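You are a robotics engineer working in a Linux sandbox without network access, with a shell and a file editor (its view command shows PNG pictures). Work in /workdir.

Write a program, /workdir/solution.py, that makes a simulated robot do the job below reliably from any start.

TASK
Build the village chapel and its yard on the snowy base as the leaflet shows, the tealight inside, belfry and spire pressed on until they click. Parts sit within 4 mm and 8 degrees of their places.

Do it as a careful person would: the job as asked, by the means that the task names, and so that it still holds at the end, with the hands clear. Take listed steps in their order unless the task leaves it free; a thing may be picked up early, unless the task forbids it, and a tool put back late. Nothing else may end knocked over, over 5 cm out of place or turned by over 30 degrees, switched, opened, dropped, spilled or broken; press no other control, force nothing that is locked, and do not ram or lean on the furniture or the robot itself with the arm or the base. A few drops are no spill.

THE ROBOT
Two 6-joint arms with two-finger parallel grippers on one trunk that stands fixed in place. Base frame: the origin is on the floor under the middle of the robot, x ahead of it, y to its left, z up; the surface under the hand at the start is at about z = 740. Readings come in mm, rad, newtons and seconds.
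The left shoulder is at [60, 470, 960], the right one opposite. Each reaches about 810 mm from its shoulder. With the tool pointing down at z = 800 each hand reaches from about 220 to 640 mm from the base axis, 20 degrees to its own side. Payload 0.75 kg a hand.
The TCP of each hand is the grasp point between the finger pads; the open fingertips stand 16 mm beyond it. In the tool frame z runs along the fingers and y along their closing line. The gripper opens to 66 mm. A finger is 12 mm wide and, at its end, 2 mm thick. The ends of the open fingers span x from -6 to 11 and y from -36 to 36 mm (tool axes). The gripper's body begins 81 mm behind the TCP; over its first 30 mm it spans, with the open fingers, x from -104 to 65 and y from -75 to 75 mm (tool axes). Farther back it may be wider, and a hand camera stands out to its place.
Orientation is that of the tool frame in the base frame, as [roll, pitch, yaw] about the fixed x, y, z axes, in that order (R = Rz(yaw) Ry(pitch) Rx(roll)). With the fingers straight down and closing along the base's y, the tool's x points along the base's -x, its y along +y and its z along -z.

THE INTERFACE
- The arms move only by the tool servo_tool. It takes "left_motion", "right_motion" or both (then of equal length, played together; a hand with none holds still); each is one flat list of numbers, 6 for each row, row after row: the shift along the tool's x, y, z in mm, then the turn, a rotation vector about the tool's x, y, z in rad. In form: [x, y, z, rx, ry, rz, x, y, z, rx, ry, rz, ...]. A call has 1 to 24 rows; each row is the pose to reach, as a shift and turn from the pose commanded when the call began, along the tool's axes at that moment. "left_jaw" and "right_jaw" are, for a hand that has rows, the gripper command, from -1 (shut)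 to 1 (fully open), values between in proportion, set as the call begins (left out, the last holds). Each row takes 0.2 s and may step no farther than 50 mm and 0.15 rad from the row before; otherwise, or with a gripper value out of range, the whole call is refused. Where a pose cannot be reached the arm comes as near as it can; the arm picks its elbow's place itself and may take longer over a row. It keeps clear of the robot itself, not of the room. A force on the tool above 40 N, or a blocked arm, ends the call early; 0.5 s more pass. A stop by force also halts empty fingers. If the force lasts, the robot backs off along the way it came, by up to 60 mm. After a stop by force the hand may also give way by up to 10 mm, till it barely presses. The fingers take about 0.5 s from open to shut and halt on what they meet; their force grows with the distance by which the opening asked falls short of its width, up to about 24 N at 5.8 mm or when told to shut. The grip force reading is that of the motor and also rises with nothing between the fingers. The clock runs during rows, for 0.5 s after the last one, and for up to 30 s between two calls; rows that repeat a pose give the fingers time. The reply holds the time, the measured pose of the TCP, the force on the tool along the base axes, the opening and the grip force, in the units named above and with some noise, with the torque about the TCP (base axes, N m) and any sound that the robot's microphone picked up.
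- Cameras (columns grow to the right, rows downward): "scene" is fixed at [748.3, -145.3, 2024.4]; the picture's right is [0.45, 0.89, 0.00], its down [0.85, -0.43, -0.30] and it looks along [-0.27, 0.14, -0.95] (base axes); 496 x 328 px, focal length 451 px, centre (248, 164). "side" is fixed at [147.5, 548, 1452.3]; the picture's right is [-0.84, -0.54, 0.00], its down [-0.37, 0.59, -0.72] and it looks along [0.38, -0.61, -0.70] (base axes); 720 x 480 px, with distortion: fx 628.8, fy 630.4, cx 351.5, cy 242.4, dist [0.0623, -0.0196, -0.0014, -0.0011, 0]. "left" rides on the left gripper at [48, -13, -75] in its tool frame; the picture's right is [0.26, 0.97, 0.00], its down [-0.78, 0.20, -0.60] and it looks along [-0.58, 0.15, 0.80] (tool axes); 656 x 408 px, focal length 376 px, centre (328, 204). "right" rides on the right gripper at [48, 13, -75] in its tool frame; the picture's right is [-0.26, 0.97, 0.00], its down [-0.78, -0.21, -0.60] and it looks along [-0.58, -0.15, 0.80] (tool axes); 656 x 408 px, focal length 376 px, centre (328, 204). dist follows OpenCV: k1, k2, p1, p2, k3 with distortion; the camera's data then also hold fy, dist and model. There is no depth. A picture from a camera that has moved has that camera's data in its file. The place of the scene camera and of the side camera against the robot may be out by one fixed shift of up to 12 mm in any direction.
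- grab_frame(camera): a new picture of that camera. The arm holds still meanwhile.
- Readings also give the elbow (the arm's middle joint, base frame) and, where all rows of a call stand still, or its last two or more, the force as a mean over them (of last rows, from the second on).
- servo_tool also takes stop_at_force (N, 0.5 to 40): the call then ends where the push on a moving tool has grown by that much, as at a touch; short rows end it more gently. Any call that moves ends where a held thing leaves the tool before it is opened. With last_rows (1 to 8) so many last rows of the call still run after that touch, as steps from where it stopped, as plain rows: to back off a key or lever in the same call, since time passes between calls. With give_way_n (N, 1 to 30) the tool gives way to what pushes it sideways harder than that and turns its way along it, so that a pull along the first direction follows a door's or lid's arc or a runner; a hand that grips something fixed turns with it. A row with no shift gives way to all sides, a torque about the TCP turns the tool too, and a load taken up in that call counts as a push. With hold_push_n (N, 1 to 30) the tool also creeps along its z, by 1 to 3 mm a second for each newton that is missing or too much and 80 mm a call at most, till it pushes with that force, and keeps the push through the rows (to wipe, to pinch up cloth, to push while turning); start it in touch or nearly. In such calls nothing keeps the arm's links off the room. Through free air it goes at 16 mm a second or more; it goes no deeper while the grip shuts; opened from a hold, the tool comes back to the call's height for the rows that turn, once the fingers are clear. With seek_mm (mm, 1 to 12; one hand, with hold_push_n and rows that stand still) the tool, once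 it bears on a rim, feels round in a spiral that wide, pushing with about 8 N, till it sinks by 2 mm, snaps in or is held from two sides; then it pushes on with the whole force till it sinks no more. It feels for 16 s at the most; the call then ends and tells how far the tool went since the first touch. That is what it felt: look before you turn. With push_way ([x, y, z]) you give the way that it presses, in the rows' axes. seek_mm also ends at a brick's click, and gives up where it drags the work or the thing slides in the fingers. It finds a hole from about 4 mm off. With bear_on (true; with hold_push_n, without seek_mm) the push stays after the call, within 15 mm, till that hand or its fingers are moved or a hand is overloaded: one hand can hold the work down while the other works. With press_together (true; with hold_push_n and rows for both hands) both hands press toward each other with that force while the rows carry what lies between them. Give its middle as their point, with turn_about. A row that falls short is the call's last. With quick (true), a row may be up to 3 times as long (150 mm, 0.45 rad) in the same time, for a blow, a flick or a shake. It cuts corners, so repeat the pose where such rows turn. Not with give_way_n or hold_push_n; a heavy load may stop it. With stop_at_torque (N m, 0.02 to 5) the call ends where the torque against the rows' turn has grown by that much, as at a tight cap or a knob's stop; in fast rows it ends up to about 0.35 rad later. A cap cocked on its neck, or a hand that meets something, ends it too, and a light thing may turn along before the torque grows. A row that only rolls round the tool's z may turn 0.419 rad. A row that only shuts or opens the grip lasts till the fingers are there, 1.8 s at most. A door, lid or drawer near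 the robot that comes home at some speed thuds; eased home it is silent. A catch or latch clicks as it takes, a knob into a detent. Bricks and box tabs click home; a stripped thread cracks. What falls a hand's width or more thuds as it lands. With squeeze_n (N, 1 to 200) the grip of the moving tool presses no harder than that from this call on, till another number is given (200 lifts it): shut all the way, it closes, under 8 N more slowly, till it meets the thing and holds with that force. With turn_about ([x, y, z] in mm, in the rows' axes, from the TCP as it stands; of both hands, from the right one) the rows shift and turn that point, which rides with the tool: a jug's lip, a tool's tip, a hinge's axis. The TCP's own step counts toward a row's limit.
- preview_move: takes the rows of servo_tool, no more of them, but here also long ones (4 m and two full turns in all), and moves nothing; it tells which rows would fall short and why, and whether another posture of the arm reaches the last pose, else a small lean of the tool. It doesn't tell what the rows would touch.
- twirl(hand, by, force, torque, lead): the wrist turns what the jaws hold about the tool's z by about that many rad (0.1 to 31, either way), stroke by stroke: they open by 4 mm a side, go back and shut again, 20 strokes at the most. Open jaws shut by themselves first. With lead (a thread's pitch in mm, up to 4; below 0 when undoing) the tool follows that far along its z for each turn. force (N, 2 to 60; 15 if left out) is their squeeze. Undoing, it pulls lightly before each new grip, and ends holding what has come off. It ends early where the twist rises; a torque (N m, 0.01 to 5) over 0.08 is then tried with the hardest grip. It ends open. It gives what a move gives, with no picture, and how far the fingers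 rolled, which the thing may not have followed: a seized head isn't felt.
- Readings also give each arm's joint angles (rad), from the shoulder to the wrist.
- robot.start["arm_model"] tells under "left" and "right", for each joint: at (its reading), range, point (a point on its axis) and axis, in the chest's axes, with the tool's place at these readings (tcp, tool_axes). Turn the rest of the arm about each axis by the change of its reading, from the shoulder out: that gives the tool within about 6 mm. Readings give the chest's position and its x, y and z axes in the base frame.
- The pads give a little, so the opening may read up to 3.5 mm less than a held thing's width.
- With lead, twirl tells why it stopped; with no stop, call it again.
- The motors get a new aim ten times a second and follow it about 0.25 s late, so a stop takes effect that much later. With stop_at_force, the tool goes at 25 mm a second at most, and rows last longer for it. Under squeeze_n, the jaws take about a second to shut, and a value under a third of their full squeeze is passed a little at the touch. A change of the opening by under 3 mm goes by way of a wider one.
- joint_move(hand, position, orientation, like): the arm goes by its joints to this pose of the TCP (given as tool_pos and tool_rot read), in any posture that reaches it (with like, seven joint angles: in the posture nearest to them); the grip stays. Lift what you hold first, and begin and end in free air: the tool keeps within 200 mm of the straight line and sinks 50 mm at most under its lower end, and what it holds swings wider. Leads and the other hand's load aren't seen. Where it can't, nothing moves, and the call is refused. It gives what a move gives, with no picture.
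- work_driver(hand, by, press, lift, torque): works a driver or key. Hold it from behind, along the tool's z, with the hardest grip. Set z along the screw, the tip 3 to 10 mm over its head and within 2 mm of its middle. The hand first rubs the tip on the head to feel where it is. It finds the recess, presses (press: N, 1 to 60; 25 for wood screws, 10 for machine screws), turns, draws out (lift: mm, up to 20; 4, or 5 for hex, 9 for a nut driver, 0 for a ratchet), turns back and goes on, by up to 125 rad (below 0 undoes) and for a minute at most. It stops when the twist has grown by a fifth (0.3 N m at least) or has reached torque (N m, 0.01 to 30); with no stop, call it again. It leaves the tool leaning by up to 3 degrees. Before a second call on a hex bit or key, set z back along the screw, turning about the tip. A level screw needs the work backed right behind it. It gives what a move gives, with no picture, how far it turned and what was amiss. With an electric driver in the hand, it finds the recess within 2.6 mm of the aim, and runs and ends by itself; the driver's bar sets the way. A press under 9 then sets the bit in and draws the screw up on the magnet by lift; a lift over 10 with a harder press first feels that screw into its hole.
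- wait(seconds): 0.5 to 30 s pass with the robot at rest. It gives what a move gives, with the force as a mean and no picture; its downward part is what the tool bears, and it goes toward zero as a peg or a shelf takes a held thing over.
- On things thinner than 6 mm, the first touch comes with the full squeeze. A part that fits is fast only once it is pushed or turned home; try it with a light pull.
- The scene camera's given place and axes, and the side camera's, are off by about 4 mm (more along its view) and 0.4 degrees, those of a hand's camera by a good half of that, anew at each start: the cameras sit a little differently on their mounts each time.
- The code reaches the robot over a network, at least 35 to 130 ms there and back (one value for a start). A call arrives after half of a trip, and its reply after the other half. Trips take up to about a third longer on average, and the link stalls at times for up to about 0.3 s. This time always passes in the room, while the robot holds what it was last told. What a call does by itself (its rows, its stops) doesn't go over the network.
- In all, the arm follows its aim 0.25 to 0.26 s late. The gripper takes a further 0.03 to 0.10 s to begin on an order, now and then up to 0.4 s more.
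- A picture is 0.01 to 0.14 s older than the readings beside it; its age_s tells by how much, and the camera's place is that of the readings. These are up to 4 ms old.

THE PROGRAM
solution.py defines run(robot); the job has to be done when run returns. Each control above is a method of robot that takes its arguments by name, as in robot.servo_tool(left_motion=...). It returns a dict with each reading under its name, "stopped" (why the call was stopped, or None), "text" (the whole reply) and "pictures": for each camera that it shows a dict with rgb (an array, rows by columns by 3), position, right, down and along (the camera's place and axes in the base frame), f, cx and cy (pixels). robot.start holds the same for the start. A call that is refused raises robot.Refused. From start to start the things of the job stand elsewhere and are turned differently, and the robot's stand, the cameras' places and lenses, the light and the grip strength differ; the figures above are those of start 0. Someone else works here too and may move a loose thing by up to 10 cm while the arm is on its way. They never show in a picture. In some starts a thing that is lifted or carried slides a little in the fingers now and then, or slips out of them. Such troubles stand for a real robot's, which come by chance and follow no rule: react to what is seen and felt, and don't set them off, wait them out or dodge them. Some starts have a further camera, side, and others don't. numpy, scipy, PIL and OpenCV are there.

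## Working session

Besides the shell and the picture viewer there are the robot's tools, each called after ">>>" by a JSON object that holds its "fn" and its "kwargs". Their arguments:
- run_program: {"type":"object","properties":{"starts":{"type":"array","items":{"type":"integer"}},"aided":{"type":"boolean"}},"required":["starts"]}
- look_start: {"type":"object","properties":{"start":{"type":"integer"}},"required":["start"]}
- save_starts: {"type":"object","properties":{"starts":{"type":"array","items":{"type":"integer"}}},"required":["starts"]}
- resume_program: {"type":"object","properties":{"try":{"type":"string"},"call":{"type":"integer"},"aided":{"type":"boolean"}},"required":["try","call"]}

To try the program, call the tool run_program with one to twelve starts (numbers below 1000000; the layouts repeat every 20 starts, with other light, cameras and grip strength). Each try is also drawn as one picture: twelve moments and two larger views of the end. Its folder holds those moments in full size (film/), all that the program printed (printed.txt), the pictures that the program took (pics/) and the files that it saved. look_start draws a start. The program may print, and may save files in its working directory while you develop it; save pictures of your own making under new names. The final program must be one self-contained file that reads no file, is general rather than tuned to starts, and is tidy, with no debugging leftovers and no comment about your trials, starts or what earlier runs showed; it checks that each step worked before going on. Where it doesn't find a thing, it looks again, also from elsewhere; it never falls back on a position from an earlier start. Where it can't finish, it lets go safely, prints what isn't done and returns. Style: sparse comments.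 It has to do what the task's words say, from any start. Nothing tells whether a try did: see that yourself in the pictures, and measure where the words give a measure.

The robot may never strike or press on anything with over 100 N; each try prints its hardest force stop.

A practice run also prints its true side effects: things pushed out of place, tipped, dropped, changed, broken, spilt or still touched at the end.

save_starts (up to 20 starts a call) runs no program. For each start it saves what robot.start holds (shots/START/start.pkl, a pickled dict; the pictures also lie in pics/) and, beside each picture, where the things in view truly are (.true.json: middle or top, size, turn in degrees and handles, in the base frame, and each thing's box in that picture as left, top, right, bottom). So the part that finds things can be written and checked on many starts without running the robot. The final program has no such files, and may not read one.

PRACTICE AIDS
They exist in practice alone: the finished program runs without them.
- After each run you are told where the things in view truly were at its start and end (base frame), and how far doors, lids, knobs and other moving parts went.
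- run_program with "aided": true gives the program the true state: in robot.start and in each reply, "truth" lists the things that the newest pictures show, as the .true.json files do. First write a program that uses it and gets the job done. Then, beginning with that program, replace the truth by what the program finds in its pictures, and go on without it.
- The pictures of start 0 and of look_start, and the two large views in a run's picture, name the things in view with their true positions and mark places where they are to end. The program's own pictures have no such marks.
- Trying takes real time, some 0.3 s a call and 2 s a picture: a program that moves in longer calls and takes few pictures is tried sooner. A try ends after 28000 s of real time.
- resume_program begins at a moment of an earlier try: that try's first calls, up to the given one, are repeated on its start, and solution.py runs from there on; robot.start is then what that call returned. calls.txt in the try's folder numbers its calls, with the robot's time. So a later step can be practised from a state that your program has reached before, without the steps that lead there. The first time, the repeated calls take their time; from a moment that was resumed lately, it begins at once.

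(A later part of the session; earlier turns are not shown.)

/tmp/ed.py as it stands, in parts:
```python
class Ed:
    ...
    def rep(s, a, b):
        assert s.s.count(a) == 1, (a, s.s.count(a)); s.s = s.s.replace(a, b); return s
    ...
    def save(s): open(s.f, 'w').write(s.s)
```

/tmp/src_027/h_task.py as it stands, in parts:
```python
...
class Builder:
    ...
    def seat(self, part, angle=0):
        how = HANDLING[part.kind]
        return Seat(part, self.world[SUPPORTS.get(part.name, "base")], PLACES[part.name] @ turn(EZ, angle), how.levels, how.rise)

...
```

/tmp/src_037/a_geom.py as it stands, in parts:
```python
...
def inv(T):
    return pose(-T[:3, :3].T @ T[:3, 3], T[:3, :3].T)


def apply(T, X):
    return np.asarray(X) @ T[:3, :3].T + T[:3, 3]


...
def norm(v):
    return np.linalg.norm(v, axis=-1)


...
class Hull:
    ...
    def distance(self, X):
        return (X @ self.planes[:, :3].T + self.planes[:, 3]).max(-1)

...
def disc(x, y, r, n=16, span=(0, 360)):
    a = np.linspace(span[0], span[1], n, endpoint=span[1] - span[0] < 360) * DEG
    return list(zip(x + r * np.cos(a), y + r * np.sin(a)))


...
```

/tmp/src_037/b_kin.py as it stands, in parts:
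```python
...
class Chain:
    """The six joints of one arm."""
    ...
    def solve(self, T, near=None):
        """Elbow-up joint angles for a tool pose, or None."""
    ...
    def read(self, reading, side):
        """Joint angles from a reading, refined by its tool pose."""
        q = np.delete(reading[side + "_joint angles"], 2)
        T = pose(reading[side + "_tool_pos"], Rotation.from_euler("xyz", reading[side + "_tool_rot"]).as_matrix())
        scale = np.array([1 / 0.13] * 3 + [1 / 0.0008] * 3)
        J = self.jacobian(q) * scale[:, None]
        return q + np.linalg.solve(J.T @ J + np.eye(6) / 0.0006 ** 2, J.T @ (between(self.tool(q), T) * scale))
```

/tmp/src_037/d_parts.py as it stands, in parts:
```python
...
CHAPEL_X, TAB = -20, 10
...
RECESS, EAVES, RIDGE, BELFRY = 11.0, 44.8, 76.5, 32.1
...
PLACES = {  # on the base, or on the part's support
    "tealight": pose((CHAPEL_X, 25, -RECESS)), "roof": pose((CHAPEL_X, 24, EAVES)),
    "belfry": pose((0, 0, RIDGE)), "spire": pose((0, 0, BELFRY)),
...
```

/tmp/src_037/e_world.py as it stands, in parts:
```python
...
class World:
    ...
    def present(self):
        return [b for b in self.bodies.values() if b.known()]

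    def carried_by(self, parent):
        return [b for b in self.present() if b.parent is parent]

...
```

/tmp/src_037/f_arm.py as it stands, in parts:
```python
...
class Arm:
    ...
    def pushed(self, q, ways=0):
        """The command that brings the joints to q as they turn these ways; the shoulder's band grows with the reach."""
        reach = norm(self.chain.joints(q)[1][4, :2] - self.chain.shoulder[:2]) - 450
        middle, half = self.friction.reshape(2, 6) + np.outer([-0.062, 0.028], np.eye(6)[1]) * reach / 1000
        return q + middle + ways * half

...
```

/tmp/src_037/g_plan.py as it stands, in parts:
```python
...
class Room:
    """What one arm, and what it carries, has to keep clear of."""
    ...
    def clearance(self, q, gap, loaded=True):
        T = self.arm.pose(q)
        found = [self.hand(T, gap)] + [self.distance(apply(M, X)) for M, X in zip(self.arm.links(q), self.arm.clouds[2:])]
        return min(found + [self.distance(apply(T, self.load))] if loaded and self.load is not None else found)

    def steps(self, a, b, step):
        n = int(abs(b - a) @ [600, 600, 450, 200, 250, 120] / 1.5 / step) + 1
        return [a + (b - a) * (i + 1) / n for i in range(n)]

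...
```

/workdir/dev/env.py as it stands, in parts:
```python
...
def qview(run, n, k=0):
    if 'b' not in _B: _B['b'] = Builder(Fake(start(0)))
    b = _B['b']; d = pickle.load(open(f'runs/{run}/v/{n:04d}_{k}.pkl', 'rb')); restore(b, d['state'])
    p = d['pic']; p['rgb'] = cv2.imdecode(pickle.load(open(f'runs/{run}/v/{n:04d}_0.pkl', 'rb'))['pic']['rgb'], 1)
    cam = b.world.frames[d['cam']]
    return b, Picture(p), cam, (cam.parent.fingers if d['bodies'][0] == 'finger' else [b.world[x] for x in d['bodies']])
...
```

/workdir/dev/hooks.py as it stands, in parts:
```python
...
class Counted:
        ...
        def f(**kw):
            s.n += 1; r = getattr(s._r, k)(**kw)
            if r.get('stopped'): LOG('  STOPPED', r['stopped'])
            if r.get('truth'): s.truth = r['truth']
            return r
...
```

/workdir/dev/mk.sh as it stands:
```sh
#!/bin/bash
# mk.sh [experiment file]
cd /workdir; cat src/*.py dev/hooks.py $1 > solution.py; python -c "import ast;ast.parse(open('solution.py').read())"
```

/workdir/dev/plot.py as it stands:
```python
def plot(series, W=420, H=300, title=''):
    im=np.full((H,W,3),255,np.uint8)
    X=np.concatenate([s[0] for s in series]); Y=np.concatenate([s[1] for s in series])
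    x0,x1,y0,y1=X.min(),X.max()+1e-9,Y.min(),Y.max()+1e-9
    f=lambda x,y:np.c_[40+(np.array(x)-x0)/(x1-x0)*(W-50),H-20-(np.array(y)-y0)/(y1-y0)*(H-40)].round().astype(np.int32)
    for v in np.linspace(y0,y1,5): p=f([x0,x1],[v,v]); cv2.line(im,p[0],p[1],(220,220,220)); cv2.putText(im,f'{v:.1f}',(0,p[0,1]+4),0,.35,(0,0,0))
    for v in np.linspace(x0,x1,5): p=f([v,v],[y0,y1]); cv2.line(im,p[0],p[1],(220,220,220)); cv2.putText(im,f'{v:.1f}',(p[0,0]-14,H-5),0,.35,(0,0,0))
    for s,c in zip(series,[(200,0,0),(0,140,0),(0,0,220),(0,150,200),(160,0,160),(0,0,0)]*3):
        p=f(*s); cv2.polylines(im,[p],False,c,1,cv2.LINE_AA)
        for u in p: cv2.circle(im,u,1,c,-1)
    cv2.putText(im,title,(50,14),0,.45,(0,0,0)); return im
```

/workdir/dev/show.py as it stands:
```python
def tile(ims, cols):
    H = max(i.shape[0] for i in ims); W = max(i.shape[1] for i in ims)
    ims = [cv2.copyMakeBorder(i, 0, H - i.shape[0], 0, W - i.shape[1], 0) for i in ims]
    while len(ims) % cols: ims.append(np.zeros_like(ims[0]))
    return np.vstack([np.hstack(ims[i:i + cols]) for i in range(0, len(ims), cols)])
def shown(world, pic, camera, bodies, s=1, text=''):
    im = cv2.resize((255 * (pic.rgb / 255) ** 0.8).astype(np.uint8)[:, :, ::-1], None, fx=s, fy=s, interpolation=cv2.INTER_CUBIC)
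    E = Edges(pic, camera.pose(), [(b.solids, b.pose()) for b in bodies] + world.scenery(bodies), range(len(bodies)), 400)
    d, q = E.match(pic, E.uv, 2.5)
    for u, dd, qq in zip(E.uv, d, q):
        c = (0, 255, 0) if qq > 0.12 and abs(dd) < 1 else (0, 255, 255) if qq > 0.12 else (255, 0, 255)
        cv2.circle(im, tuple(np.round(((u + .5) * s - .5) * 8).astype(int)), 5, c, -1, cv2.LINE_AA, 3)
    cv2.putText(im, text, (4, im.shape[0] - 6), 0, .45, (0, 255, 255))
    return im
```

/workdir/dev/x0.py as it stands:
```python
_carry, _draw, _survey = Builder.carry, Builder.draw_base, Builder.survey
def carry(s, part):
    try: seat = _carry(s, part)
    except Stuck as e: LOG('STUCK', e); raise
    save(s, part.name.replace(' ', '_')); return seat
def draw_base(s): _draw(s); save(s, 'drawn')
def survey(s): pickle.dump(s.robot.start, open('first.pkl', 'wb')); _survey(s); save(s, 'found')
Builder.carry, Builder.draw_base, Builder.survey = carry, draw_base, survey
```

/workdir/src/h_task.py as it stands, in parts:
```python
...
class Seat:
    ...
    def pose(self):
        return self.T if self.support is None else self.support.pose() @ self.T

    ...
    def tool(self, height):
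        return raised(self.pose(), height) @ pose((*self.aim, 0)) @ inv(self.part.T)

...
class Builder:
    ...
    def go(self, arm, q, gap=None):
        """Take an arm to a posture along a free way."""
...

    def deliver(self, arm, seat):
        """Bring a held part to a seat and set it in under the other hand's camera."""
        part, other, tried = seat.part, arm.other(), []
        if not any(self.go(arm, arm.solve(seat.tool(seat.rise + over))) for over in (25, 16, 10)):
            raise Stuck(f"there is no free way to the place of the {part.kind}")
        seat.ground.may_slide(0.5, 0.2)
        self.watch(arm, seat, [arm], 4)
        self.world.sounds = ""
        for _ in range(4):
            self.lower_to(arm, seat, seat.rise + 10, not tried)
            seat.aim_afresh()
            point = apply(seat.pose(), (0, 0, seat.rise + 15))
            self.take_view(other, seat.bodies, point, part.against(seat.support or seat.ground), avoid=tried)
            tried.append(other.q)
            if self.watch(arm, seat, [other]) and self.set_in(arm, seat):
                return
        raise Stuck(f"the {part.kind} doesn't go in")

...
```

```bash
cd /workdir; cat > dev/t27.py <<'E'
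exec(open('dev/env.py').read())
def LOG(*a): pass
run, n = sys.argv[1], int(sys.argv[2])
views = sorted(int(f[-10:-6]) for f in glob.glob(f'runs/{run}/v/*_0.pkl'))
r = [r for r in pickle.load(open(f'runs/{run}/sent.pkl', 'rb')) if r['n'] == n][0]
b, pic, cam, bodies = qview(run, min(v for v in views if v >= r['n']))
w = b.world; arm = w.arms[r['side']]; arm.q = r['q0']; arm.now = None
room = Room(arm, [x for x in w.present() if x.name not in ('roof', 'belfry', 'spire')], alone=True)
B = inv(w['base'].pose())
qs = [r['q0']] + [c - (arm.pushed(c) - c) for c in r['cs'][:-2]] + [r['q']]
for a, c in zip(qs, qs[1:]):
    for q in room.steps(a, c, 16):
        T = arm.pose(q); finger = arm.clouds[0] + [0, arm.gap / 2, 0]
        X = np.vstack([finger, finger * [1, -1, 1], arm.clouds[1]])
        ds = np.array([room.distance(apply(T, x[None]), 60) for x in X[::3]]); k = ds.argmin()
        print((B @ T)[:3, 3].round(), 'z', (B @ T)[:3, 2], 'x', (B @ T)[:3, 0], f'{ds[k]:.1f}', X[::3][k].round(), apply(B @ T, X[::3][k]).round(), round(room.distance(apply(T, room.load), 60)))
    print('-')
E
python dev/t27.py 038_start69 556; python dev/t27.py 038_start72 499 | tail -22
```

```text
[-135. -162.   83.] z [-0.22  0.28 -0.94] x [ 0.58 -0.74 -0.35] 49.2 [ 26.  36. -45.] [-138. -216.  116.] 48
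[-132. -157.   89.] z [-0.23  0.28 -0.93] x [ 0.58 -0.73 -0.36] 54.3 [ 26.  36. -45.] [-135. -211.  121.] 54
[-129. -153.   94.] z [-0.23  0.28 -0.93] x [ 0.58 -0.73 -0.36] 59.3 [ 26.  36. -45.] [-131. -207.  127.] 59
-
[-123. -147.   95.] z [-0.23  0.28 -0.93] x [ 0.58 -0.73 -0.36] 60.0 [-24.  16. -40.] [-141. -151.  141.] 60
[-118. -142.   96.] z [-0.23  0.27 -0.93] x [ 0.59 -0.73 -0.36] 60.0 [-24.  16. -40.] [-135. -146.  142.] 60
[-112. -137.   97.] z [-0.23  0.27 -0.93] x [ 0.59 -0.72 -0.36] 60.0 [-24.  16. -40.] [-130. -140.  143.] 60
[-107. -132.   97.] z [-0.23  0.27 -0.93] x [ 0.59 -0.72 -0.36] 60.0 [-24.  16. -40.] [-124. -135.  144.] 60
[-101. -127.   98.] z [-0.23  0.27 -0.93] x [ 0.6  -0.72 -0.36] 60.0 [-24.  16. -40.] [-118. -131.  144.] 60
[ -95. -122.   99.] z [-0.24  0.27 -0.93] x [ 0.6  -0.72 -0.36] 60.0 [-24.  16. -40.] [-112. -126.  145.] 60
[ -89. -118.  100.] z [-0.24  0.26 -0.94] x [ 0.6  -0.71 -0.35] 57.9 [-24. -34. -40.] [-69. -89. 146.] 60
[ -83. -113.  101.] z [-0.24  0.26 -0.94] x [ 0.61 -0.71 -0.35] 54.5 [-24. -34. -40.] [-63. -84. 146.] 60
[ -77. -108.  101.] z [-0.24  0.26 -0.94] x [ 0.61 -0.71 -0.35] 47.0 [-26. -34. -40.] [-58. -79. 148.] 60
[ -71. -104.  102.] z [-0.24  0.26 -0.94] x [ 0.61 -0.71 -0.35] 42.4 [-26. -34. -40.] [-52. -74. 148.] 58
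[ -65. -100.  103.] z [-0.24  0.26 -0.94] x [ 0.62 -0.7  -0.35] 38.0 [-26. -34. -40.] [-46. -69. 149.] 54
[-59. -95. 104.] z [-0.24  0.26 -0.94] x [ 0.62 -0.7  -0.35] 33.6 [-26. -34. -40.] [-40. -65. 150.] 50
[-53. -91. 105.] z [-0.24  0.26 -0.94] x [ 0.62 -0.7  -0.35] 29.5 [-26. -34. -40.] [-34. -61. 151.] 45
[-47. -87. 106.] z [-0.24  0.26 -0.94] x [ 0.63 -0.7  -0.35] 28.5 [-21. -31. -32.] [-29. -60. 143.] 41
[-41. -83. 106.] z [-0.24  0.25 -0.94] x [ 0.63 -0.69 -0.35] 24.4 [-21. -31. -32.] [-23. -56. 144.] 37
[-34. -79. 107.] z [-0.24  0.25 -0.94] x [ 0.63 -0.69 -0.35] 23.3 [-21. -31. -32.] [-17. -52. 145.] 33
[-28. -75. 108.] z [-0.24  0.25 -0.94] x [ 0.63 -0.69 -0.35] 19.6 [-17. -27. -23.] [-13. -51. 135.] 30
[-22. -72. 109.] z [-0.25  0.25 -0.94] x [ 0.64 -0.69 -0.35] 15.9 [-17. -27. -23.] [ -7. -48. 136.] 26
[-15. -68. 110.] z [-0.25  0.25 -0.94] x [ 0.64 -0.68 -0.35] 15.5 [-17. -27. -23.] [ -1. -44. 137.] 22
[ -9. -65. 110.] z [-0.25  0.25 -0.94] x [ 0.64 -0.68 -0.35] 14.2 [-10. -20.  -6.] [  1. -46. 119.] 19
[ -2. -61. 111.] z [-0.25  0.25 -0.93] x [ 0.64 -0.68 -0.35] 14.5 [ -5. -15.   6.] [  4. -46. 108.] 15
[  4. -58. 112.] z [-0.25  0.25 -0.93] x [ 0.65 -0.68 -0.36] 15.8 [ -4. -11.   7.] [  8. -46. 107.] 12
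[ 11. -55. 113.] z [-0.25  0.25 -0.93] x [ 0.65 -0.67 -0.36] 20.2 [  9. -10.  11.] [ 21. -51.  99.] 9
[ 17. -52. 114.] z [-0.25  0.25 -0.93] x [ 0.65 -0.67 -0.36] 23.0 [-3. 11.  9.] [  5. -55. 106.] 7
[ 24. -49. 115.] z [-0.25  0.25 -0.93] x [ 0.65 -0.67 -0.36] 20.1 [-3. 11.  9.] [ 12. -52. 107.] 4
-
[ 30. -46. 115.] z [-0.26  0.26 -0.93] x [ 0.65 -0.66 -0.36] 20.4 [ 1. 10. 15.] [ 20. -50. 101.] 6
[ 36. -44. 116.] z [-0.26  0.26 -0.93] x [ 0.66 -0.66 -0.36] 25.1 [ 1. 10. 15.] [ 26. -48. 102.] 6
[ 42. -42. 117.] z [-0.26  0.26 -0.93] x [ 0.66 -0.66 -0.36] 29.1 [-19.  29. -29.] [ 16. -57. 150.] 8
-
[ 46. -40. 117.] z [-0.26  0.26 -0.93] x [ 0.66 -0.66 -0.37] 32.9 [-19.  29. -29.] [ 20. -55. 151.] 9
[ 51. -38. 118.] z [-0.26  0.26 -0.93] x [ 0.66 -0.66 -0.37] 36.9 [ 1. 10. 15.] [ 41. -42. 103.] 13
-
[ 52. -40. 101.] z [-0.25  0.24 -0.94] x [ 0.66 -0.66 -0.35] 26.3 [ 1. 10. 15.] [ 42. -44.  87.] 6
[ 53. -42.  85.] z [-0.24  0.22 -0.95] x [ 0.67 -0.67 -0.32] 15.8 [ 1. 10. 15.] [ 44. -46.  71.] 3
-
[ 53. -42.  80.] z [-0.24  0.22 -0.95] x [ 0.67 -0.67 -0.32] 14.1 [ 1. 10. 15.] [ 44. -46.  66.] 2
-
[ 53. -42.  73.] z [-0.24  0.22 -0.95] x [ 0.67 -0.67 -0.32] 13.2 [-3. 11.  9.] [ 42. -45.  65.] 2
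-
[ 50. -39.  82.] z [-0.25  0.24 -0.94] x [ 0.67 -0.66 -0.35] 11.5 [ 1. 10. 15.] [ 40. -43.  68.] -1
-
[ -44. -116.   89.] z [-0.24  0.28 -0.93] x [ 0.58 -0.73 -0.37] 56.6 [-26. -34. -40.] [-22. -87. 136.] 55
[ -39. -111.   89.] z [-0.23  0.28 -0.93] x [ 0.57 -0.74 -0.37] 51.4 [-26. -34. -40.] [-17. -82. 136.] 55
[ -34. -105.   90.] z [-0.23  0.28 -0.93] x [ 0.56 -0.74 -0.37] 46.3 [-26. -34. -40.] [-12. -77. 136.] 55
[ -30. -100.   90.] z [-0.23  0.29 -0.93] x [ 0.56 -0.74 -0.37] 41.4 [-26. -34. -40.] [ -7. -72. 136.] 55
[-25. -95.  90.] z [-0.23  0.29 -0.93] x [ 0.55 -0.75 -0.37] 36.5 [-26. -34. -40.] [ -2. -67. 136.] 50
[-20. -90.  90.] z [-0.22  0.29 -0.93] x [ 0.55 -0.75 -0.37] 31.7 [-26. -34. -40.] [  3. -62. 136.] 46
[-15. -85.  90.] z [-0.22  0.29 -0.93] x [ 0.54 -0.76 -0.37] 27.1 [-26. -34. -40.] [  8. -58. 136.] 41
[ -9. -81.  90.] z [-0.22  0.29 -0.93] x [ 0.53 -0.76 -0.37] 25.5 [-21. -31. -32.] [ 12. -56. 128.] 36
[ -4. -76.  90.] z [-0.22  0.3  -0.93] x [ 0.53 -0.77 -0.37] 24.1 [-26. -25. -40.] [ 12. -54. 136.] 31
[  1. -71.  90.] z [-0.21  0.3  -0.93] x [ 0.52 -0.77 -0.37] 23.6 [-10. -20.  -6.] [ 14. -54.  99.] 27
[  7. -67.  90.] z [-0.21  0.3  -0.93] x [ 0.52 -0.77 -0.36] 19.3 [-10. -20.  -6.] [ 20. -50.  99.] 22
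[ 12. -63.  90.] z [-0.21  0.3  -0.93] x [ 0.51 -0.78 -0.36] 18.0 [ -5. -16.   6.] [ 22. -49.  87.] 18
[ 18. -59.  90.] z [-0.2   0.3  -0.93] x [ 0.5  -0.78 -0.36] 14.4 [ -4. -15.   7.] [ 27. -45.  85.] 14
[ 23. -54.  90.] z [-0.2   0.3  -0.93] x [ 0.5  -0.79 -0.36] 15.4 [ -4. -11.   7.] [ 29. -43.  85.] 10
-
[ 29. -51.  90.] z [-0.2   0.3  -0.93] x [ 0.49 -0.79 -0.36] 18.1 [  9. -11.  11.] [ 40. -49.  76.] 6
[ 34. -47.  90.] z [-0.2   0.31 -0.93] x [ 0.49 -0.79 -0.36] 16.7 [-3. 11.  9.] [ 21. -47.  83.] 3
[ 40. -43.  90.] z [-0.19  0.31 -0.93] x [ 0.48 -0.8  -0.36] 13.0 [-3. 11.  9.] [ 27. -44.  82.] 0
-
[ 44. -42.  85.] z [-0.19  0.3  -0.93] x [ 0.48 -0.8  -0.36] 11.6 [-3. 11.  9.] [ 31. -42.  77.] -1
[ 48. -40.  80.] z [-0.18  0.3  -0.94] x [ 0.48 -0.81 -0.35] 10.9 [-3. 11.  9.] [ 35. -40.  72.] 0
-
```

```bash
cd /workdir; python - <<'E'
exec(open('dev/ed.py').read())
Ed('src/h_task.py').rep('''    def deliver(self, arm, seat):
''','''    def approaches(self, arm, seat):
        """Poses from which a held part can come to its seat: above it or, under an overhang, beside it."""
        room, above = Room(arm), [seat.tool(seat.rise + over) for over in (25, 16, 10)]

        def space(T):
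            return room.distance(apply(T, room.load))

        beside = [pose((x, y, 0)) @ above[-1] for x, y in disc(0, 0, 12, 12)]
        return above if min(map(space, above)) > 3.5 else sorted(beside, key=space, reverse=True)[:3]

    def deliver(self, arm, seat):
''').rep("""if not any(self.go(arm, arm.solve(seat.tool(seat.rise + over))) for over in (25, 16, 10)):""",
"""if not any(self.go(arm, arm.solve(T)) for T in self.approaches(arm, seat)):""").save()
Ed('src/d_parts.py').rep('"roof": pose((CHAPEL_X, 24, EAVES))','"roof": pose((CHAPEL_X, 25, EAVES))').save()
E
cat > dev/t28.py <<'E'
exec(open('dev/env.py').read())
def LOG(*a): pass
# least model clearance on long moves, per carried part and for empty hands
res = {}
for d in sorted(glob.glob(f'runs/{sys.argv[1]}*')):
    run = d[5:]
    views = sorted(int(f[-10:-6]) for f in glob.glob(f'runs/{run}/v/*_0.pkl'))
    for r in pickle.load(open(f'runs/{run}/sent.pkl', 'rb')):
        if r['n'] < 40 or r['n'] > views[-1]: continue
        ch = Chain(r['side'])
        if norm(ch.tool(r['q'])[:3, 3] - ch.tool(r['q0'])[:3, 3]) < 45: continue
        b, pic, cam, bodies = qview(run, min(v for v in views if v >= r['n']))
        w = b.world; arm = w.arms[r['side']]; arm.q = r['q0']; arm.now = None
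        held = w.carried_by(arm); room = Room(arm, alone=True)
        qs = [r['q0']] + [c - (arm.pushed(c) - c) for c in r['cs'][:-2]] + [r['q']]
        path = [q for a, c in zip(qs, qs[1:]) for q in room.steps(a, c, 8)]
        if norm(ch.tool(r['q'])[:2, 3] - ch.tool(r['q0'])[:2, 3]) < 20: continue
        c = min(room.clearance(q, arm.gap, False) for q in path)
        l = min(room.distance(apply(arm.pose(q), room.load)) for q in path) if held else 30
        res.setdefault(held[0].name if held else 'empty', []).append((c, l, run[9:], r['n']))
for k, v in res.items():
    a = np.array([x[:2] for x in v])
    print(k.ljust(13), len(v), 'hand', np.sort(a[:, 0])[:6].round(1), v[a[:, 0].argmin()][2:], 'load', np.sort(a[:, 1])[:4].round(1), v[a[:, 1].argmin()][2:])
E
time python dev/t28.py 038
```

```text
empty         735 hand [-7.4 -7.3 -7.2 -7.1 -6.4 -6.4] ('72', 663) load [30. 30. 30. 30.] ('69', 43)
tealight      6 hand [27.9 28.  28.  28.  28.  28. ] ('69', 56) load [14.9 15.6 15.7 17.1] ('77', 57)
door gable    8 hand [22.5 25.2 25.8 25.9 25.9 26. ] ('75', 76) load [ 9.6 14.9 16.1 16.2] ('73', 96)
window gable  8 hand [28. 28. 28. 28. 28. 28.] ('69', 127) load [3.5 6.3 7.1 7.5] ('77', 121)
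wall 1        8 hand [25.5 28.  28.  28.  28.  28. ] ('75', 140) load [6.1 7.9 8.6 8.7] ('75', 140)
wall 2        8 hand [28. 28. 28. 28. 28. 28.] ('69', 230) load [ 5.9  8.8 10.1 10.2] ('77', 196)
roof          8 hand [28. 28. 28. 28. 28. 28.] ('69', 305) load [ 6.2  8.8 10.5 12. ] ('71', 236)
belfry        8 hand [23.8 25.7 26.8 28.  28.  28. ] ('77', 275) load [14.3 14.8 16.3 17.5] ('77', 275)
spire         8 hand [15.9 16.8 18.8 19.4 20.8 22.6] ('69', 378) load [10.2 14.8 15.1 15.8] ('69', 378)
tree 1        8 hand [ 7.5  8.3  9.8 10.5 12.  12. ] ('72', 361) load [3.3 4.5 4.6 5.2] ('72', 361)
tree 2        8 hand [15.8 16.1 22.4 23.9 24.4 24.5] ('72', 398) load [16.9 17.7 19.2 19.4] ('69', 455)
tall tree     8 hand [12.1 12.6 13.4 14.7 14.9 15.3] ('74', 422) load [12.  12.3 12.8 13. ] ('77', 435)
lantern       8 hand [13.7 15.4 15.8 16.1 16.3 16.4] ('74', 455) load [6.8 7.5 7.9 8.3] ('77', 471)
snowman       8 hand [ 9.5 10.3 10.3 10.9 10.9 11. ] ('72', 499) load [-2.4 -1.7 -1.1 -0.7] ('73', 502)
fence 1       11 hand [14.6 15.6 18.6 21.6 22.4 24.4] ('73', 537) load [13.5 16.1 16.7 16.8] ('74', 557)
fence 2       8 hand [ 8.1  9.8 11.6 12.8 15.5 16.3] ('69', 662) load [15.8 17.5 18.2 21. ] ('69', 662)
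fence 3       8 hand [17.2 18.1 18.4 18.6 19.3 19.3] ('69', 701) load [14.8 15.1 16.6 21.3] ('74', 621)
fence 4       8 hand [18.9 18.9 19.4 19.5 19.7 19.7] ('72', 643) load [ 9.4  9.6 10.  10.2] ('74', 654)
real	1m1.197s
user	0m59.976s
sys	0m0.988s
```

```bash
cd /workdir; python - <<'E'
s=open('dev/t28.py').read()
s=s.replace("        b, pic, cam, bodies = qview(run, min(","        gap = qview(run, max(v for v in views if v < r['n']))[0].world.arms[r['side']].gap\n        b, pic, cam, bodies = qview(run, min(").replace("room.clearance(q, arm.gap, False)","room.clearance(q, min(gap, arm.gap), False)")
s+="\nprint([(round(float(c),1),r,n) for c,l,r,n in sorted(res['empty'])[:25]])\n"
open('dev/t28.py','w').write(s)
E
python dev/t28.py 038 | grep -E "empty|^\["
```

```text
empty         735 hand [4.7 4.7 4.7 4.7 4.8 5.2] ('77', 670) load [30. 30. 30. 30.] ('69', 43)
[(4.7, '77', 670), (4.7, '77', 598), (4.7, '76', 488), (4.7, '77', 185), (4.8, '72', 521), (5.2, '74', 81), (5.3, '75', 499), (5.4, '77', 265), (5.7, '72', 153), (6.5, '69', 480), (6.6, '72', 79), (6.6, '74', 112), (6.7, '76', 111), (6.8, '69', 545), (7.0, '72', 488), (7.0, '71', 101), (7.2, '75', 687), (7.3, '71', 260), (7.3, '77', 526), (7.3, '72', 420), (7.4, '72', 275), (7.4, '77', 81), (7.4, '69', 82), (7.6, '75', 177), (7.6, '75', 221)]
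```

```bash
cd /workdir; sh dev/mk.sh dev/x0.py; python -c "import solution"; du -sh runs; df -h /workdir | tail -1
```

```text
23G	runs
/dev/vda        252G   24G   58G  30% /
```

>>> {"fn": "run_program", "kwargs": {"starts": [69,75,78,79,80,81]}}

```text
start 69: the program ran to its end; ended at 1095 s after 719 calls; force stops 0; side effects: none; picture: runs/039_start69/film.png
truly, at the start (base frame, mm): snowy base middle [493.0, -25.0, 750.0], turned -81.0 degrees; battery tealight middle [330.0, -208.0, 761.0], turned -95.0 degrees; door gable middle [566.0, 219.0, 804.0], turned -89.0 degrees; window gable middle [605.0, 220.0, 804.0], turned -89.0 degrees; chapel wall middle [488.0, 218.0, 778.0], turned -89.0 degrees; chapel wall middle [527.0, 219.0, 778.0], turned -89.0 degrees; snowy roof middle [573.0, -248.0, 784.0], turned -90.0 degrees; picket fence middle [332.0, 214.0, 766.0], turned -89.0 degrees; picket fence middle [371.0, 215.0, 766.0], turned -89.0 degrees; picket fence middle [410.0, 216.0, 766.0], turned -89.0 degrees; picket fence middle [449.0, 217.0, 766.0], turned -89.0 degrees; snowman middle [287.0, 100.0, 776.0], turned -88.0 degrees; brush tree middle [290.0, 40.0, 781.0], turned -88.0 degrees; brush tree middle [292.0, -20.0, 781.0], turned -88.0 degrees; street lantern middle [294.0, -80.0, 790.0], turned -88.0 degrees; tall brush tree middle [296.0, -140.0, 796.0], turned -88.0 degrees
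truly, at the end (base frame, mm): snowy base middle [471.0, -11.0, 750.0], turned -81.0 degrees; battery tealight middle [493.0, 14.0, 770.0], turned 108.0 degrees; door gable middle [456.0, 7.0, 807.0], turned -80.0 degrees; window gable middle [529.0, 19.0, 807.0], turned -80.0 degrees; chapel wall middle [499.0, -24.0, 792.0], turned 9.0 degrees; chapel wall middle [486.0, 50.0, 792.0], turned 9.0 degrees; snowy roof middle [494.0, 13.0, 849.0], turned -81.0 degrees; picket fence middle [449.0, -129.0, 769.0], turned -171.0 degrees; picket fence middle [397.0, -64.0, 769.0], turned -80.0 degrees; picket fence middle [379.0, 46.0, 769.0], turned -81.0 degrees; picket fence middle [411.0, 94.0, 769.0], turned -171.0 degrees; snowman middle [440.0, -67.0, 779.0], turned -81.0 degrees; brush tree middle [519.0, 104.0, 784.0], turned 24.0 degrees; brush tree middle [503.0, -103.0, 784.0], turned 114.0 degrees; street lantern middle [414.0, 53.0, 793.0], turned -6.0 degrees; tall brush tree middle [552.0, -79.0, 799.0], turned -172.0 degrees
The chapel and its yard are built.

start 75: the program ran to its end; ended at 1161 s after 770 calls; force stops 0; side effects: none; picture: runs/039_start75/film.png
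truly, at the start (base frame, mm): snowy base middle [479.0, -35.0, 750.0], turned -91.0 degrees; battery tealight middle [370.0, -277.0, 761.0], turned -95.0 degrees; door gable middle [520.0, 214.0, 804.0], turned -89.0 degrees; window gable middle [559.0, 214.0, 804.0], turned -89.0 degrees; chapel wall middle [442.0, 213.0, 778.0], turned -89.0 degrees; chapel wall middle [481.0, 213.0, 778.0], turned -89.0 degrees; snowy roof middle [573.0, -248.0, 784.0], turned -90.0 degrees; picket fence middle [286.0, 211.0, 766.0], turned -89.0 degrees; picket fence middle [325.0, 212.0, 766.0], turned -89.0 degrees; picket fence middle [364.0, 212.0, 766.0], turned -89.0 degrees; picket fence middle [403.0, 213.0, 766.0], turned -89.0 degrees; snowman middle [313.0, 114.0, 776.0], turned -86.0 degrees; brush tree middle [317.0, 54.0, 781.0], turned -86.0 degrees; brush tree middle [321.0, -6.0, 781.0], turned -86.0 degrees; street lantern middle [326.0, -66.0, 790.0], turned -86.0 degrees; tall brush tree middle [330.0, -125.0, 796.0], turned -86.0 degrees
truly, at the end (base frame, mm): snowy base middle [481.0, -37.0, 750.0], turned -91.0 degrees; battery tealight middle [507.0, -17.0, 770.0], turned 144.0 degrees; door gable middle [470.0, -16.0, 807.0], turned -91.0 degrees; window gable middle [544.0, -18.0, 807.0], turned -91.0 degrees; chapel wall middle [506.0, -54.0, 792.0], turned -1.0 degrees; chapel wall middle [508.0, 20.0, 792.0], turned -1.0 degrees; snowy roof middle [507.0, -17.0, 849.0], turned -91.0 degrees; picket fence middle [437.0, -149.0, 769.0], turned 179.0 degrees; picket fence middle [399.0, -75.0, 769.0], turned 89.0 degrees; picket fence middle [401.0, 37.0, 769.0], turned 89.0 degrees; picket fence middle [441.0, 77.0, 769.0], turned 179.0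 degrees; snowman middle [440.0, -86.0, 779.0], turned -91.0 degrees; brush tree middle [548.0, 68.0, 784.0], turned 14.0 degrees; brush tree middle [496.0, -133.0, 784.0], turned -106.0 degrees; street lantern middle [437.0, 36.0, 793.0], turned -16.0 degrees; tall brush tree middle [548.0, -118.0, 799.0], turned 44.0 degrees
The chapel and its yard are built.

start 78: the program ran to its end; ended at 1157 s after 736 calls; force stops 0; side effects: none; picture: runs/039_start78/film.png
truly, at the start (base frame, mm): snowy base middle [534.0, -34.0, 750.0], turned -94.0 degrees; battery tealight middle [341.0, -288.0, 761.0], turned -84.0 degrees; door gable middle [588.0, 203.0, 804.0], turned -92.0 degrees; window gable middle [627.0, 202.0, 804.0], turned -92.0 degrees; chapel wall middle [510.0, 205.0, 778.0], turned -92.0 degrees; chapel wall middle [549.0, 204.0, 778.0], turned -92.0 degrees; snowy roof middle [573.0, -248.0, 784.0], turned -90.0 degrees; picket fence middle [354.0, 209.0, 766.0], turned -92.0 degrees; picket fence middle [393.0, 208.0, 766.0], turned -92.0 degrees; picket fence middle [432.0, 207.0, 766.0], turned -92.0 degrees; picket fence middle [471.0, 206.0, 766.0], turned -92.0 degrees; snowman middle [363.0, 98.0, 776.0], turned -94.0 degrees; brush tree middle [359.0, 38.0, 781.0], turned -94.0 degrees; brush tree middle [354.0, -22.0, 781.0], turned -94.0 degrees; street lantern middle [349.0, -82.0, 790.0], turned -94.0 degrees; tall brush tree middle [345.0, -142.0, 796.0], turned -94.0 degrees
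truly, at the end (base frame, mm): snowy base middle [496.0, -18.0, 750.0], turned -93.0 degrees; battery tealight middle [522.0, 1.0, 770.0], turned 85.0 degrees; door gable middle [485.0, 2.0, 807.0], turned -93.0 degrees; window gable middle [559.0, -1.0, 807.0], turned -93.0 degrees; chapel wall middle [520.0, -37.0, 792.0], turned -3.0 degrees; chapel wall middle [524.0, 37.0, 792.0], turned -3.0 degrees; snowy roof middle [523.0, 0.0, 850.0], turned -93.0 degrees; picket fence middle [448.0, -130.0, 769.0], turned -3.0 degrees; picket fence middle [412.0, -54.0, 769.0], turned 87.0 degrees; picket fence middle [417.0, 57.0, 769.0], turned -93.0 degrees; picket fence middle [460.0, 96.0, 769.0], turned -3.0 degrees; snowman middle [453.0, -66.0, 779.0], turned -93.0 degrees; brush tree middle [566.0, 84.0, 784.0], turned -63.0 degrees; brush tree middle [507.0, -115.0, 784.0], turned 42.0 degrees; street lantern middle [453.0, 56.0, 793.0], turned -13.0 degrees; tall brush tree middle [560.0, -101.0, 799.0], turned -153.0 degrees
The chapel and its yard are built.

start 79: the program ran to its end; ended at 1100 s after 684 calls; force stops 0; side effects: none; picture: runs/039_start79/film.png
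truly, at the start (base frame, mm): snowy base middle [524.0, -17.0, 750.0], turned -90.0 degrees; battery tealight middle [368.0, -200.0, 761.0], turned -100.0 degrees; door gable middle [545.0, 201.0, 804.0], turned -93.0 degrees; window gable middle [584.0, 199.0, 804.0], turned -93.0 degrees; chapel wall middle [467.0, 205.0, 778.0], turned -93.0 degrees; chapel wall middle [506.0, 203.0, 778.0], turned -93.0 degrees; snowy roof middle [565.0, -238.0, 784.0], turned -93.0 degrees; picket fence middle [311.0, 214.0, 766.0], turned -93.0 degrees; picket fence middle [350.0, 212.0, 766.0], turned -93.0 degrees; picket fence middle [389.0, 210.0, 766.0], turned -93.0 degrees; picket fence middle [428.0, 208.0, 766.0], turned -93.0 degrees; snowman middle [293.0, 92.0, 776.0], turned -87.0 degrees; brush tree middle [296.0, 32.0, 781.0], turned -87.0 degrees; brush tree middle [299.0, -28.0, 781.0], turned -87.0 degrees; street lantern middle [302.0, -88.0, 790.0], turned -87.0 degrees; tall brush tree middle [305.0, -148.0, 796.0], turned -87.0 degrees
truly, at the end (base frame, mm): snowy base middle [513.0, -12.0, 750.0], turned -89.0 degrees; battery tealight middle [538.0, 10.0, 770.0], turned 173.0 degrees; door gable middle [501.0, 8.0, 807.0], turned -88.0 degrees; window gable middle [575.0, 10.0, 807.0], turned -89.0 degrees; chapel wall middle [539.0, -28.0, 792.0], turned 2.0 degrees; chapel wall middle [537.0, 46.0, 792.0], turned 2.0 degrees; snowy roof middle [539.0, 9.0, 850.0], turned -89.0 degrees; picket fence middle [474.0, -126.0, 769.0], turned -179.0 degrees; picket fence middle [432.0, -53.0, 769.0], turned 91.0 degrees; picket fence middle [429.0, 58.0, 769.0], turned 92.0 degrees; picket fence middle [469.0, 101.0, 769.0], turned -179.0 degrees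; snowman middle [475.0, -63.0, 779.0], turned -89.0 degrees; brush tree middle [576.0, 96.0, 784.0], turned 106.0 degrees; brush tree middle [532.0, -107.0, 784.0], turned 121.0 degrees; street lantern middle [465.0, 59.0, 793.0], turned -13.0 degrees; tall brush tree middle [583.0, -90.0, 799.0], turned 31.0 degrees
The chapel and its yard are built.

start 80: the program ran to its end; ended at 1211 s after 756 calls; force stops 0; side effects: none; picture: runs/039_start80/film.png
truly, at the start (base frame, mm): snowy base middle [546.0, -9.0, 750.0], turned -91.0 degrees; battery tealight middle [302.0, -249.0, 761.0], turned -97.0 degrees; door gable middle [563.0, 200.0, 804.0], turned -90.0 degrees; window gable middle [602.0, 200.0, 804.0], turned -90.0 degrees; chapel wall middle [485.0, 199.0, 778.0], turned -90.0 degrees; chapel wall middle [524.0, 199.0, 778.0], turned -90.0 degrees; snowy roof middle [549.0, -228.0, 784.0], turned -96.0 degrees; picket fence middle [329.0, 198.0, 766.0], turned -90.0 degrees; picket fence middle [368.0, 198.0, 766.0], turned -90.0 degrees; picket fence middle [407.0, 198.0, 766.0], turned -90.0 degrees; picket fence middle [446.0, 199.0, 766.0], turned -90.0 degrees; snowman middle [330.0, 57.0, 776.0], turned -77.0 degrees; brush tree middle [343.0, -1.0, 781.0], turned -77.0 degrees; brush tree middle [357.0, -60.0, 781.0], turned -77.0 degrees; street lantern middle [370.0, -118.0, 790.0], turned -77.0 degrees; tall brush tree middle [384.0, -177.0, 796.0], turned -77.0 degrees
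truly, at the end (base frame, mm): snowy base middle [507.0, -2.0, 750.0], turned -92.0 degrees; battery tealight middle [533.0, 17.0, 770.0], turned 123.0 degrees; door gable middle [496.0, 19.0, 807.0], turned -92.0 degrees; window gable middle [570.0, 16.0, 807.0], turned -92.0 degrees; chapel wall middle [532.0, -20.0, 792.0], turned -2.0 degrees; chapel wall middle [535.0, 54.0, 792.0], turned -2.0 degrees; snowy roof middle [533.0, 18.0, 849.0], turned -92.0 degrees; picket fence middle [462.0, -113.0, 769.0], turned 178.0 degrees; picket fence middle [424.0, -38.0, 769.0], turned 88.0 degrees; picket fence middle [428.0, 73.0, 769.0], turned 88.0 degrees; picket fence middle [470.0, 112.0, 769.0], turned -2.0 degrees; snowman middle [465.0, -50.0, 779.0], turned -92.0 degrees; brush tree middle [576.0, 102.0, 784.0], turned -167.0 degrees; brush tree middle [520.0, -98.0, 784.0], turned 133.0 degrees; street lantern middle [463.0, 72.0, 793.0], turned -32.0 degrees; tall brush tree middle [572.0, -84.0, 799.0], turned 58.0 degrees
The chapel and its yard are built.

start 81: the program ran to its end; ended at 1122 s after 714 calls; force stops 0; side effects: none; picture: runs/039_start81/film.png
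truly, at the start (base frame, mm): snowy base middle [502.0, -30.0, 750.0], turned -84.0 degrees; battery tealight middle [329.0, -262.0, 761.0], turned -78.0 degrees; door gable middle [531.0, 198.0, 804.0], turned -86.0 degrees; window gable middle [570.0, 200.0, 804.0], turned -86.0 degrees; chapel wall middle [453.0, 193.0, 778.0], turned -86.0 degrees; chapel wall middle [492.0, 195.0, 778.0], turned -86.0 degrees; snowy roof middle [592.0, -250.0, 784.0], turned -90.0 degrees; picket fence middle [297.0, 183.0, 766.0], turned -86.0 degrees; picket fence middle [336.0, 186.0, 766.0], turned -86.0 degrees; picket fence middle [375.0, 188.0, 766.0], turned -86.0 degrees; picket fence middle [414.0, 190.0, 766.0], turned -86.0 degrees; snowman middle [330.0, 68.0, 776.0], turned -90.0 degrees; brush tree middle [331.0, 8.0, 781.0], turned -90.0 degrees; brush tree middle [331.0, -52.0, 781.0], turned -90.0 degrees; street lantern middle [331.0, -112.0, 790.0], turned -90.0 degrees; tall brush tree middle [332.0, -172.0, 796.0], turned -90.0 degrees
truly, at the end (base frame, mm): snowy base middle [486.0, -10.0, 750.0], turned -84.0 degrees; battery tealight middle [508.0, 13.0, 770.0], turned -162.0 degrees; door gable middle [472.0, 8.0, 807.0], turned -84.0 degrees; window gable middle [545.0, 15.0, 807.0], turned -84.0 degrees; chapel wall middle [512.0, -25.0, 792.0], turned 6.0 degrees; chapel wall middle [504.0, 49.0, 792.0], turned 6.0 degrees; snowy roof middle [509.0, 12.0, 850.0], turned -84.0 degrees; picket fence middle [456.0, -127.0, 769.0], turned -174.0 degrees; picket fence middle [408.0, -58.0, 769.0], turned -84.0 degrees; picket fence middle [397.0, 52.0, 769.0], turned -84.0 degrees; picket fence middle [432.0, 98.0, 769.0], turned 6.0 degrees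; snowman middle [451.0, -64.0, 779.0], turned -84.0 degrees; brush tree middle [540.0, 102.0, 784.0], turned -174.0 degrees; brush tree middle [511.0, -104.0, 784.0], turned -114.0 degrees; street lantern middle [433.0, 56.0, 793.0], turned -24.0 degrees; tall brush tree middle [562.0, -83.0, 799.0], turned -174.0 degrees
The chapel and its yard are built.
```

```bash
cd /workdir; python dev/sum.py 039 | sed -E 's/<[0-9]+ pivot [^>]*> //g'; for d in runs/039_*; do echo -n "$d: "; grep -h ROOF $d/log.txt | awk '{printf "%s ", $4}'; grep -h "confirm roof" $d/log.txt | cut -c1-120; done; python dev/t28.py 039 | grep -E "tree 1|snowman|lantern"
```

```text
039_start69 1038s teal:1 door:1 wind:3 wall1:4 wall2:3 roof:0 belf:2 spir:2+. tree1:1 tree2:3 tall:1 lant:1 snow:1 fenc1:1 fenc1:1 fenc2:4 fenc3:1 fenc4:1
039_start75 1121s teal:1 door:1 wind:3 wall1:3+. wall2:24+. roof:0 <ROOF 1.92> belf:3 spir:1+. tree1:1 tree2:1 tall:1 lant:1 snow:1 fenc1:1 fenc2:6 fenc3:1 fenc4:1
039_start78 1088s <34 spot base 0.2664947 [4> teal:1 door:1 wind:1 wall1:3+- wall2:3 roof:0 <ROOF 2.93> belf:1 spir:2+. tree1:4 tree2:1 tall:1 lant:1 snow:1 fenc1:1 fenc1:1+- fenc2:3 fenc3:1 fenc4:1 <722 NOTE confirm fence 1 True [-0.28  0.21 -3.04  0.09  0.21  0.41]>
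039_start79 1025s teal:1 door:3 wind:1 wall1:2+- wall2:4+. roof:0 <ROOF 2.42> belf:1 <309 spot spire 0.5389344 [> spir:2+. tree1:1 tree2:1 tall:1 lant:1 snow:1 fenc1:1 fenc2:2 fenc3:1 fenc4:1+-
039_start80 1121s <31 spot tealight 0.132458> <34 spot tealight 0.091891> <36 spot tealight 0.098516> <39 spot tealight 0.245010> <42 spot tealight 0.132920> <62 spot tealight 0.497202> teal:1 door:1 wind:1 wall1:3+. wall2:15+. roof:0 <ROOF 2.44> belf:1 spir:1+. tree1:1 tree2:1 tall:1 lant:1 snow:1 fenc1:1 fenc2:1 fenc3:1 fenc4:1+- <741 NOTE confirm fence 1 False [-0.34 -0.38 -0.26  0.03 -0.1   0.12]> <748 NOTE confirm fence 2 False [ 0.47  0.45 -0.23  0.19 -0.02  0.12]>
039_start81 1030s teal:1 door:3 wind:5+- wall1:3 wall2:5+. roof:0+- <ROOF 3.83> belf:1 spir:1+. tree1:4 tree2:1 tall:2 lant:1 snow:1 fenc1:1 fenc2:1 fenc3:1 fenc4:1 <707 NOTE confirm fence 3 False [ 0.34  0.22 -0.11 -0.23 -0.09 -0.19]>
runs/039_start69: 1.09 1.0 [695 989s] confirm roof True [ 0.12  1.04 -0.15 -0.18 -0.13 -0.09]
runs/039_start75: 1.92 0.05 1.18 [746 1083s] confirm roof True [ 0.02  1.31 -0.59  0.22  0.03  0.18]
runs/039_start78: 2.93 -1.08 1.37 [706 1034s] confirm roof True [-0.62  1.84  0.03  0.33  0.21 -0.49]
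runs/039_start79: 2.42 0.46 0.67 [660 971s] confirm roof True [-0.1   0.72  0.02  0.08 -0.   -0.11]
runs/039_start80: 2.44 -0.86 -0.52 [726 1074s] confirm roof True [ 0.37 -0.51 -0.01 -0.27  0.05 -0.21]
runs/039_start81: 3.83 -0.4 0.07 [687 975s] confirm roof True [ 0.25  0.67 -0.09  0.02  0.03 -0.07]
tree 1        6 hand [ 9.   9.3 10.6 12.2 12.3 14.7] ('78', 363) load [4.4 6.1 6.3 6.5] ('80', 430)
lantern       6 hand [15.4 16.3 17.5 18.2 18.5 18.5] ('80', 532) load [ 8.   9.   9.7 10.6] ('80', 532)
snowman       6 hand [11.9 12.3 12.4 12.7 13.5 15.4] ('80', 566) load [7.3 7.7 8.9 9. ] ('81', 533)
```

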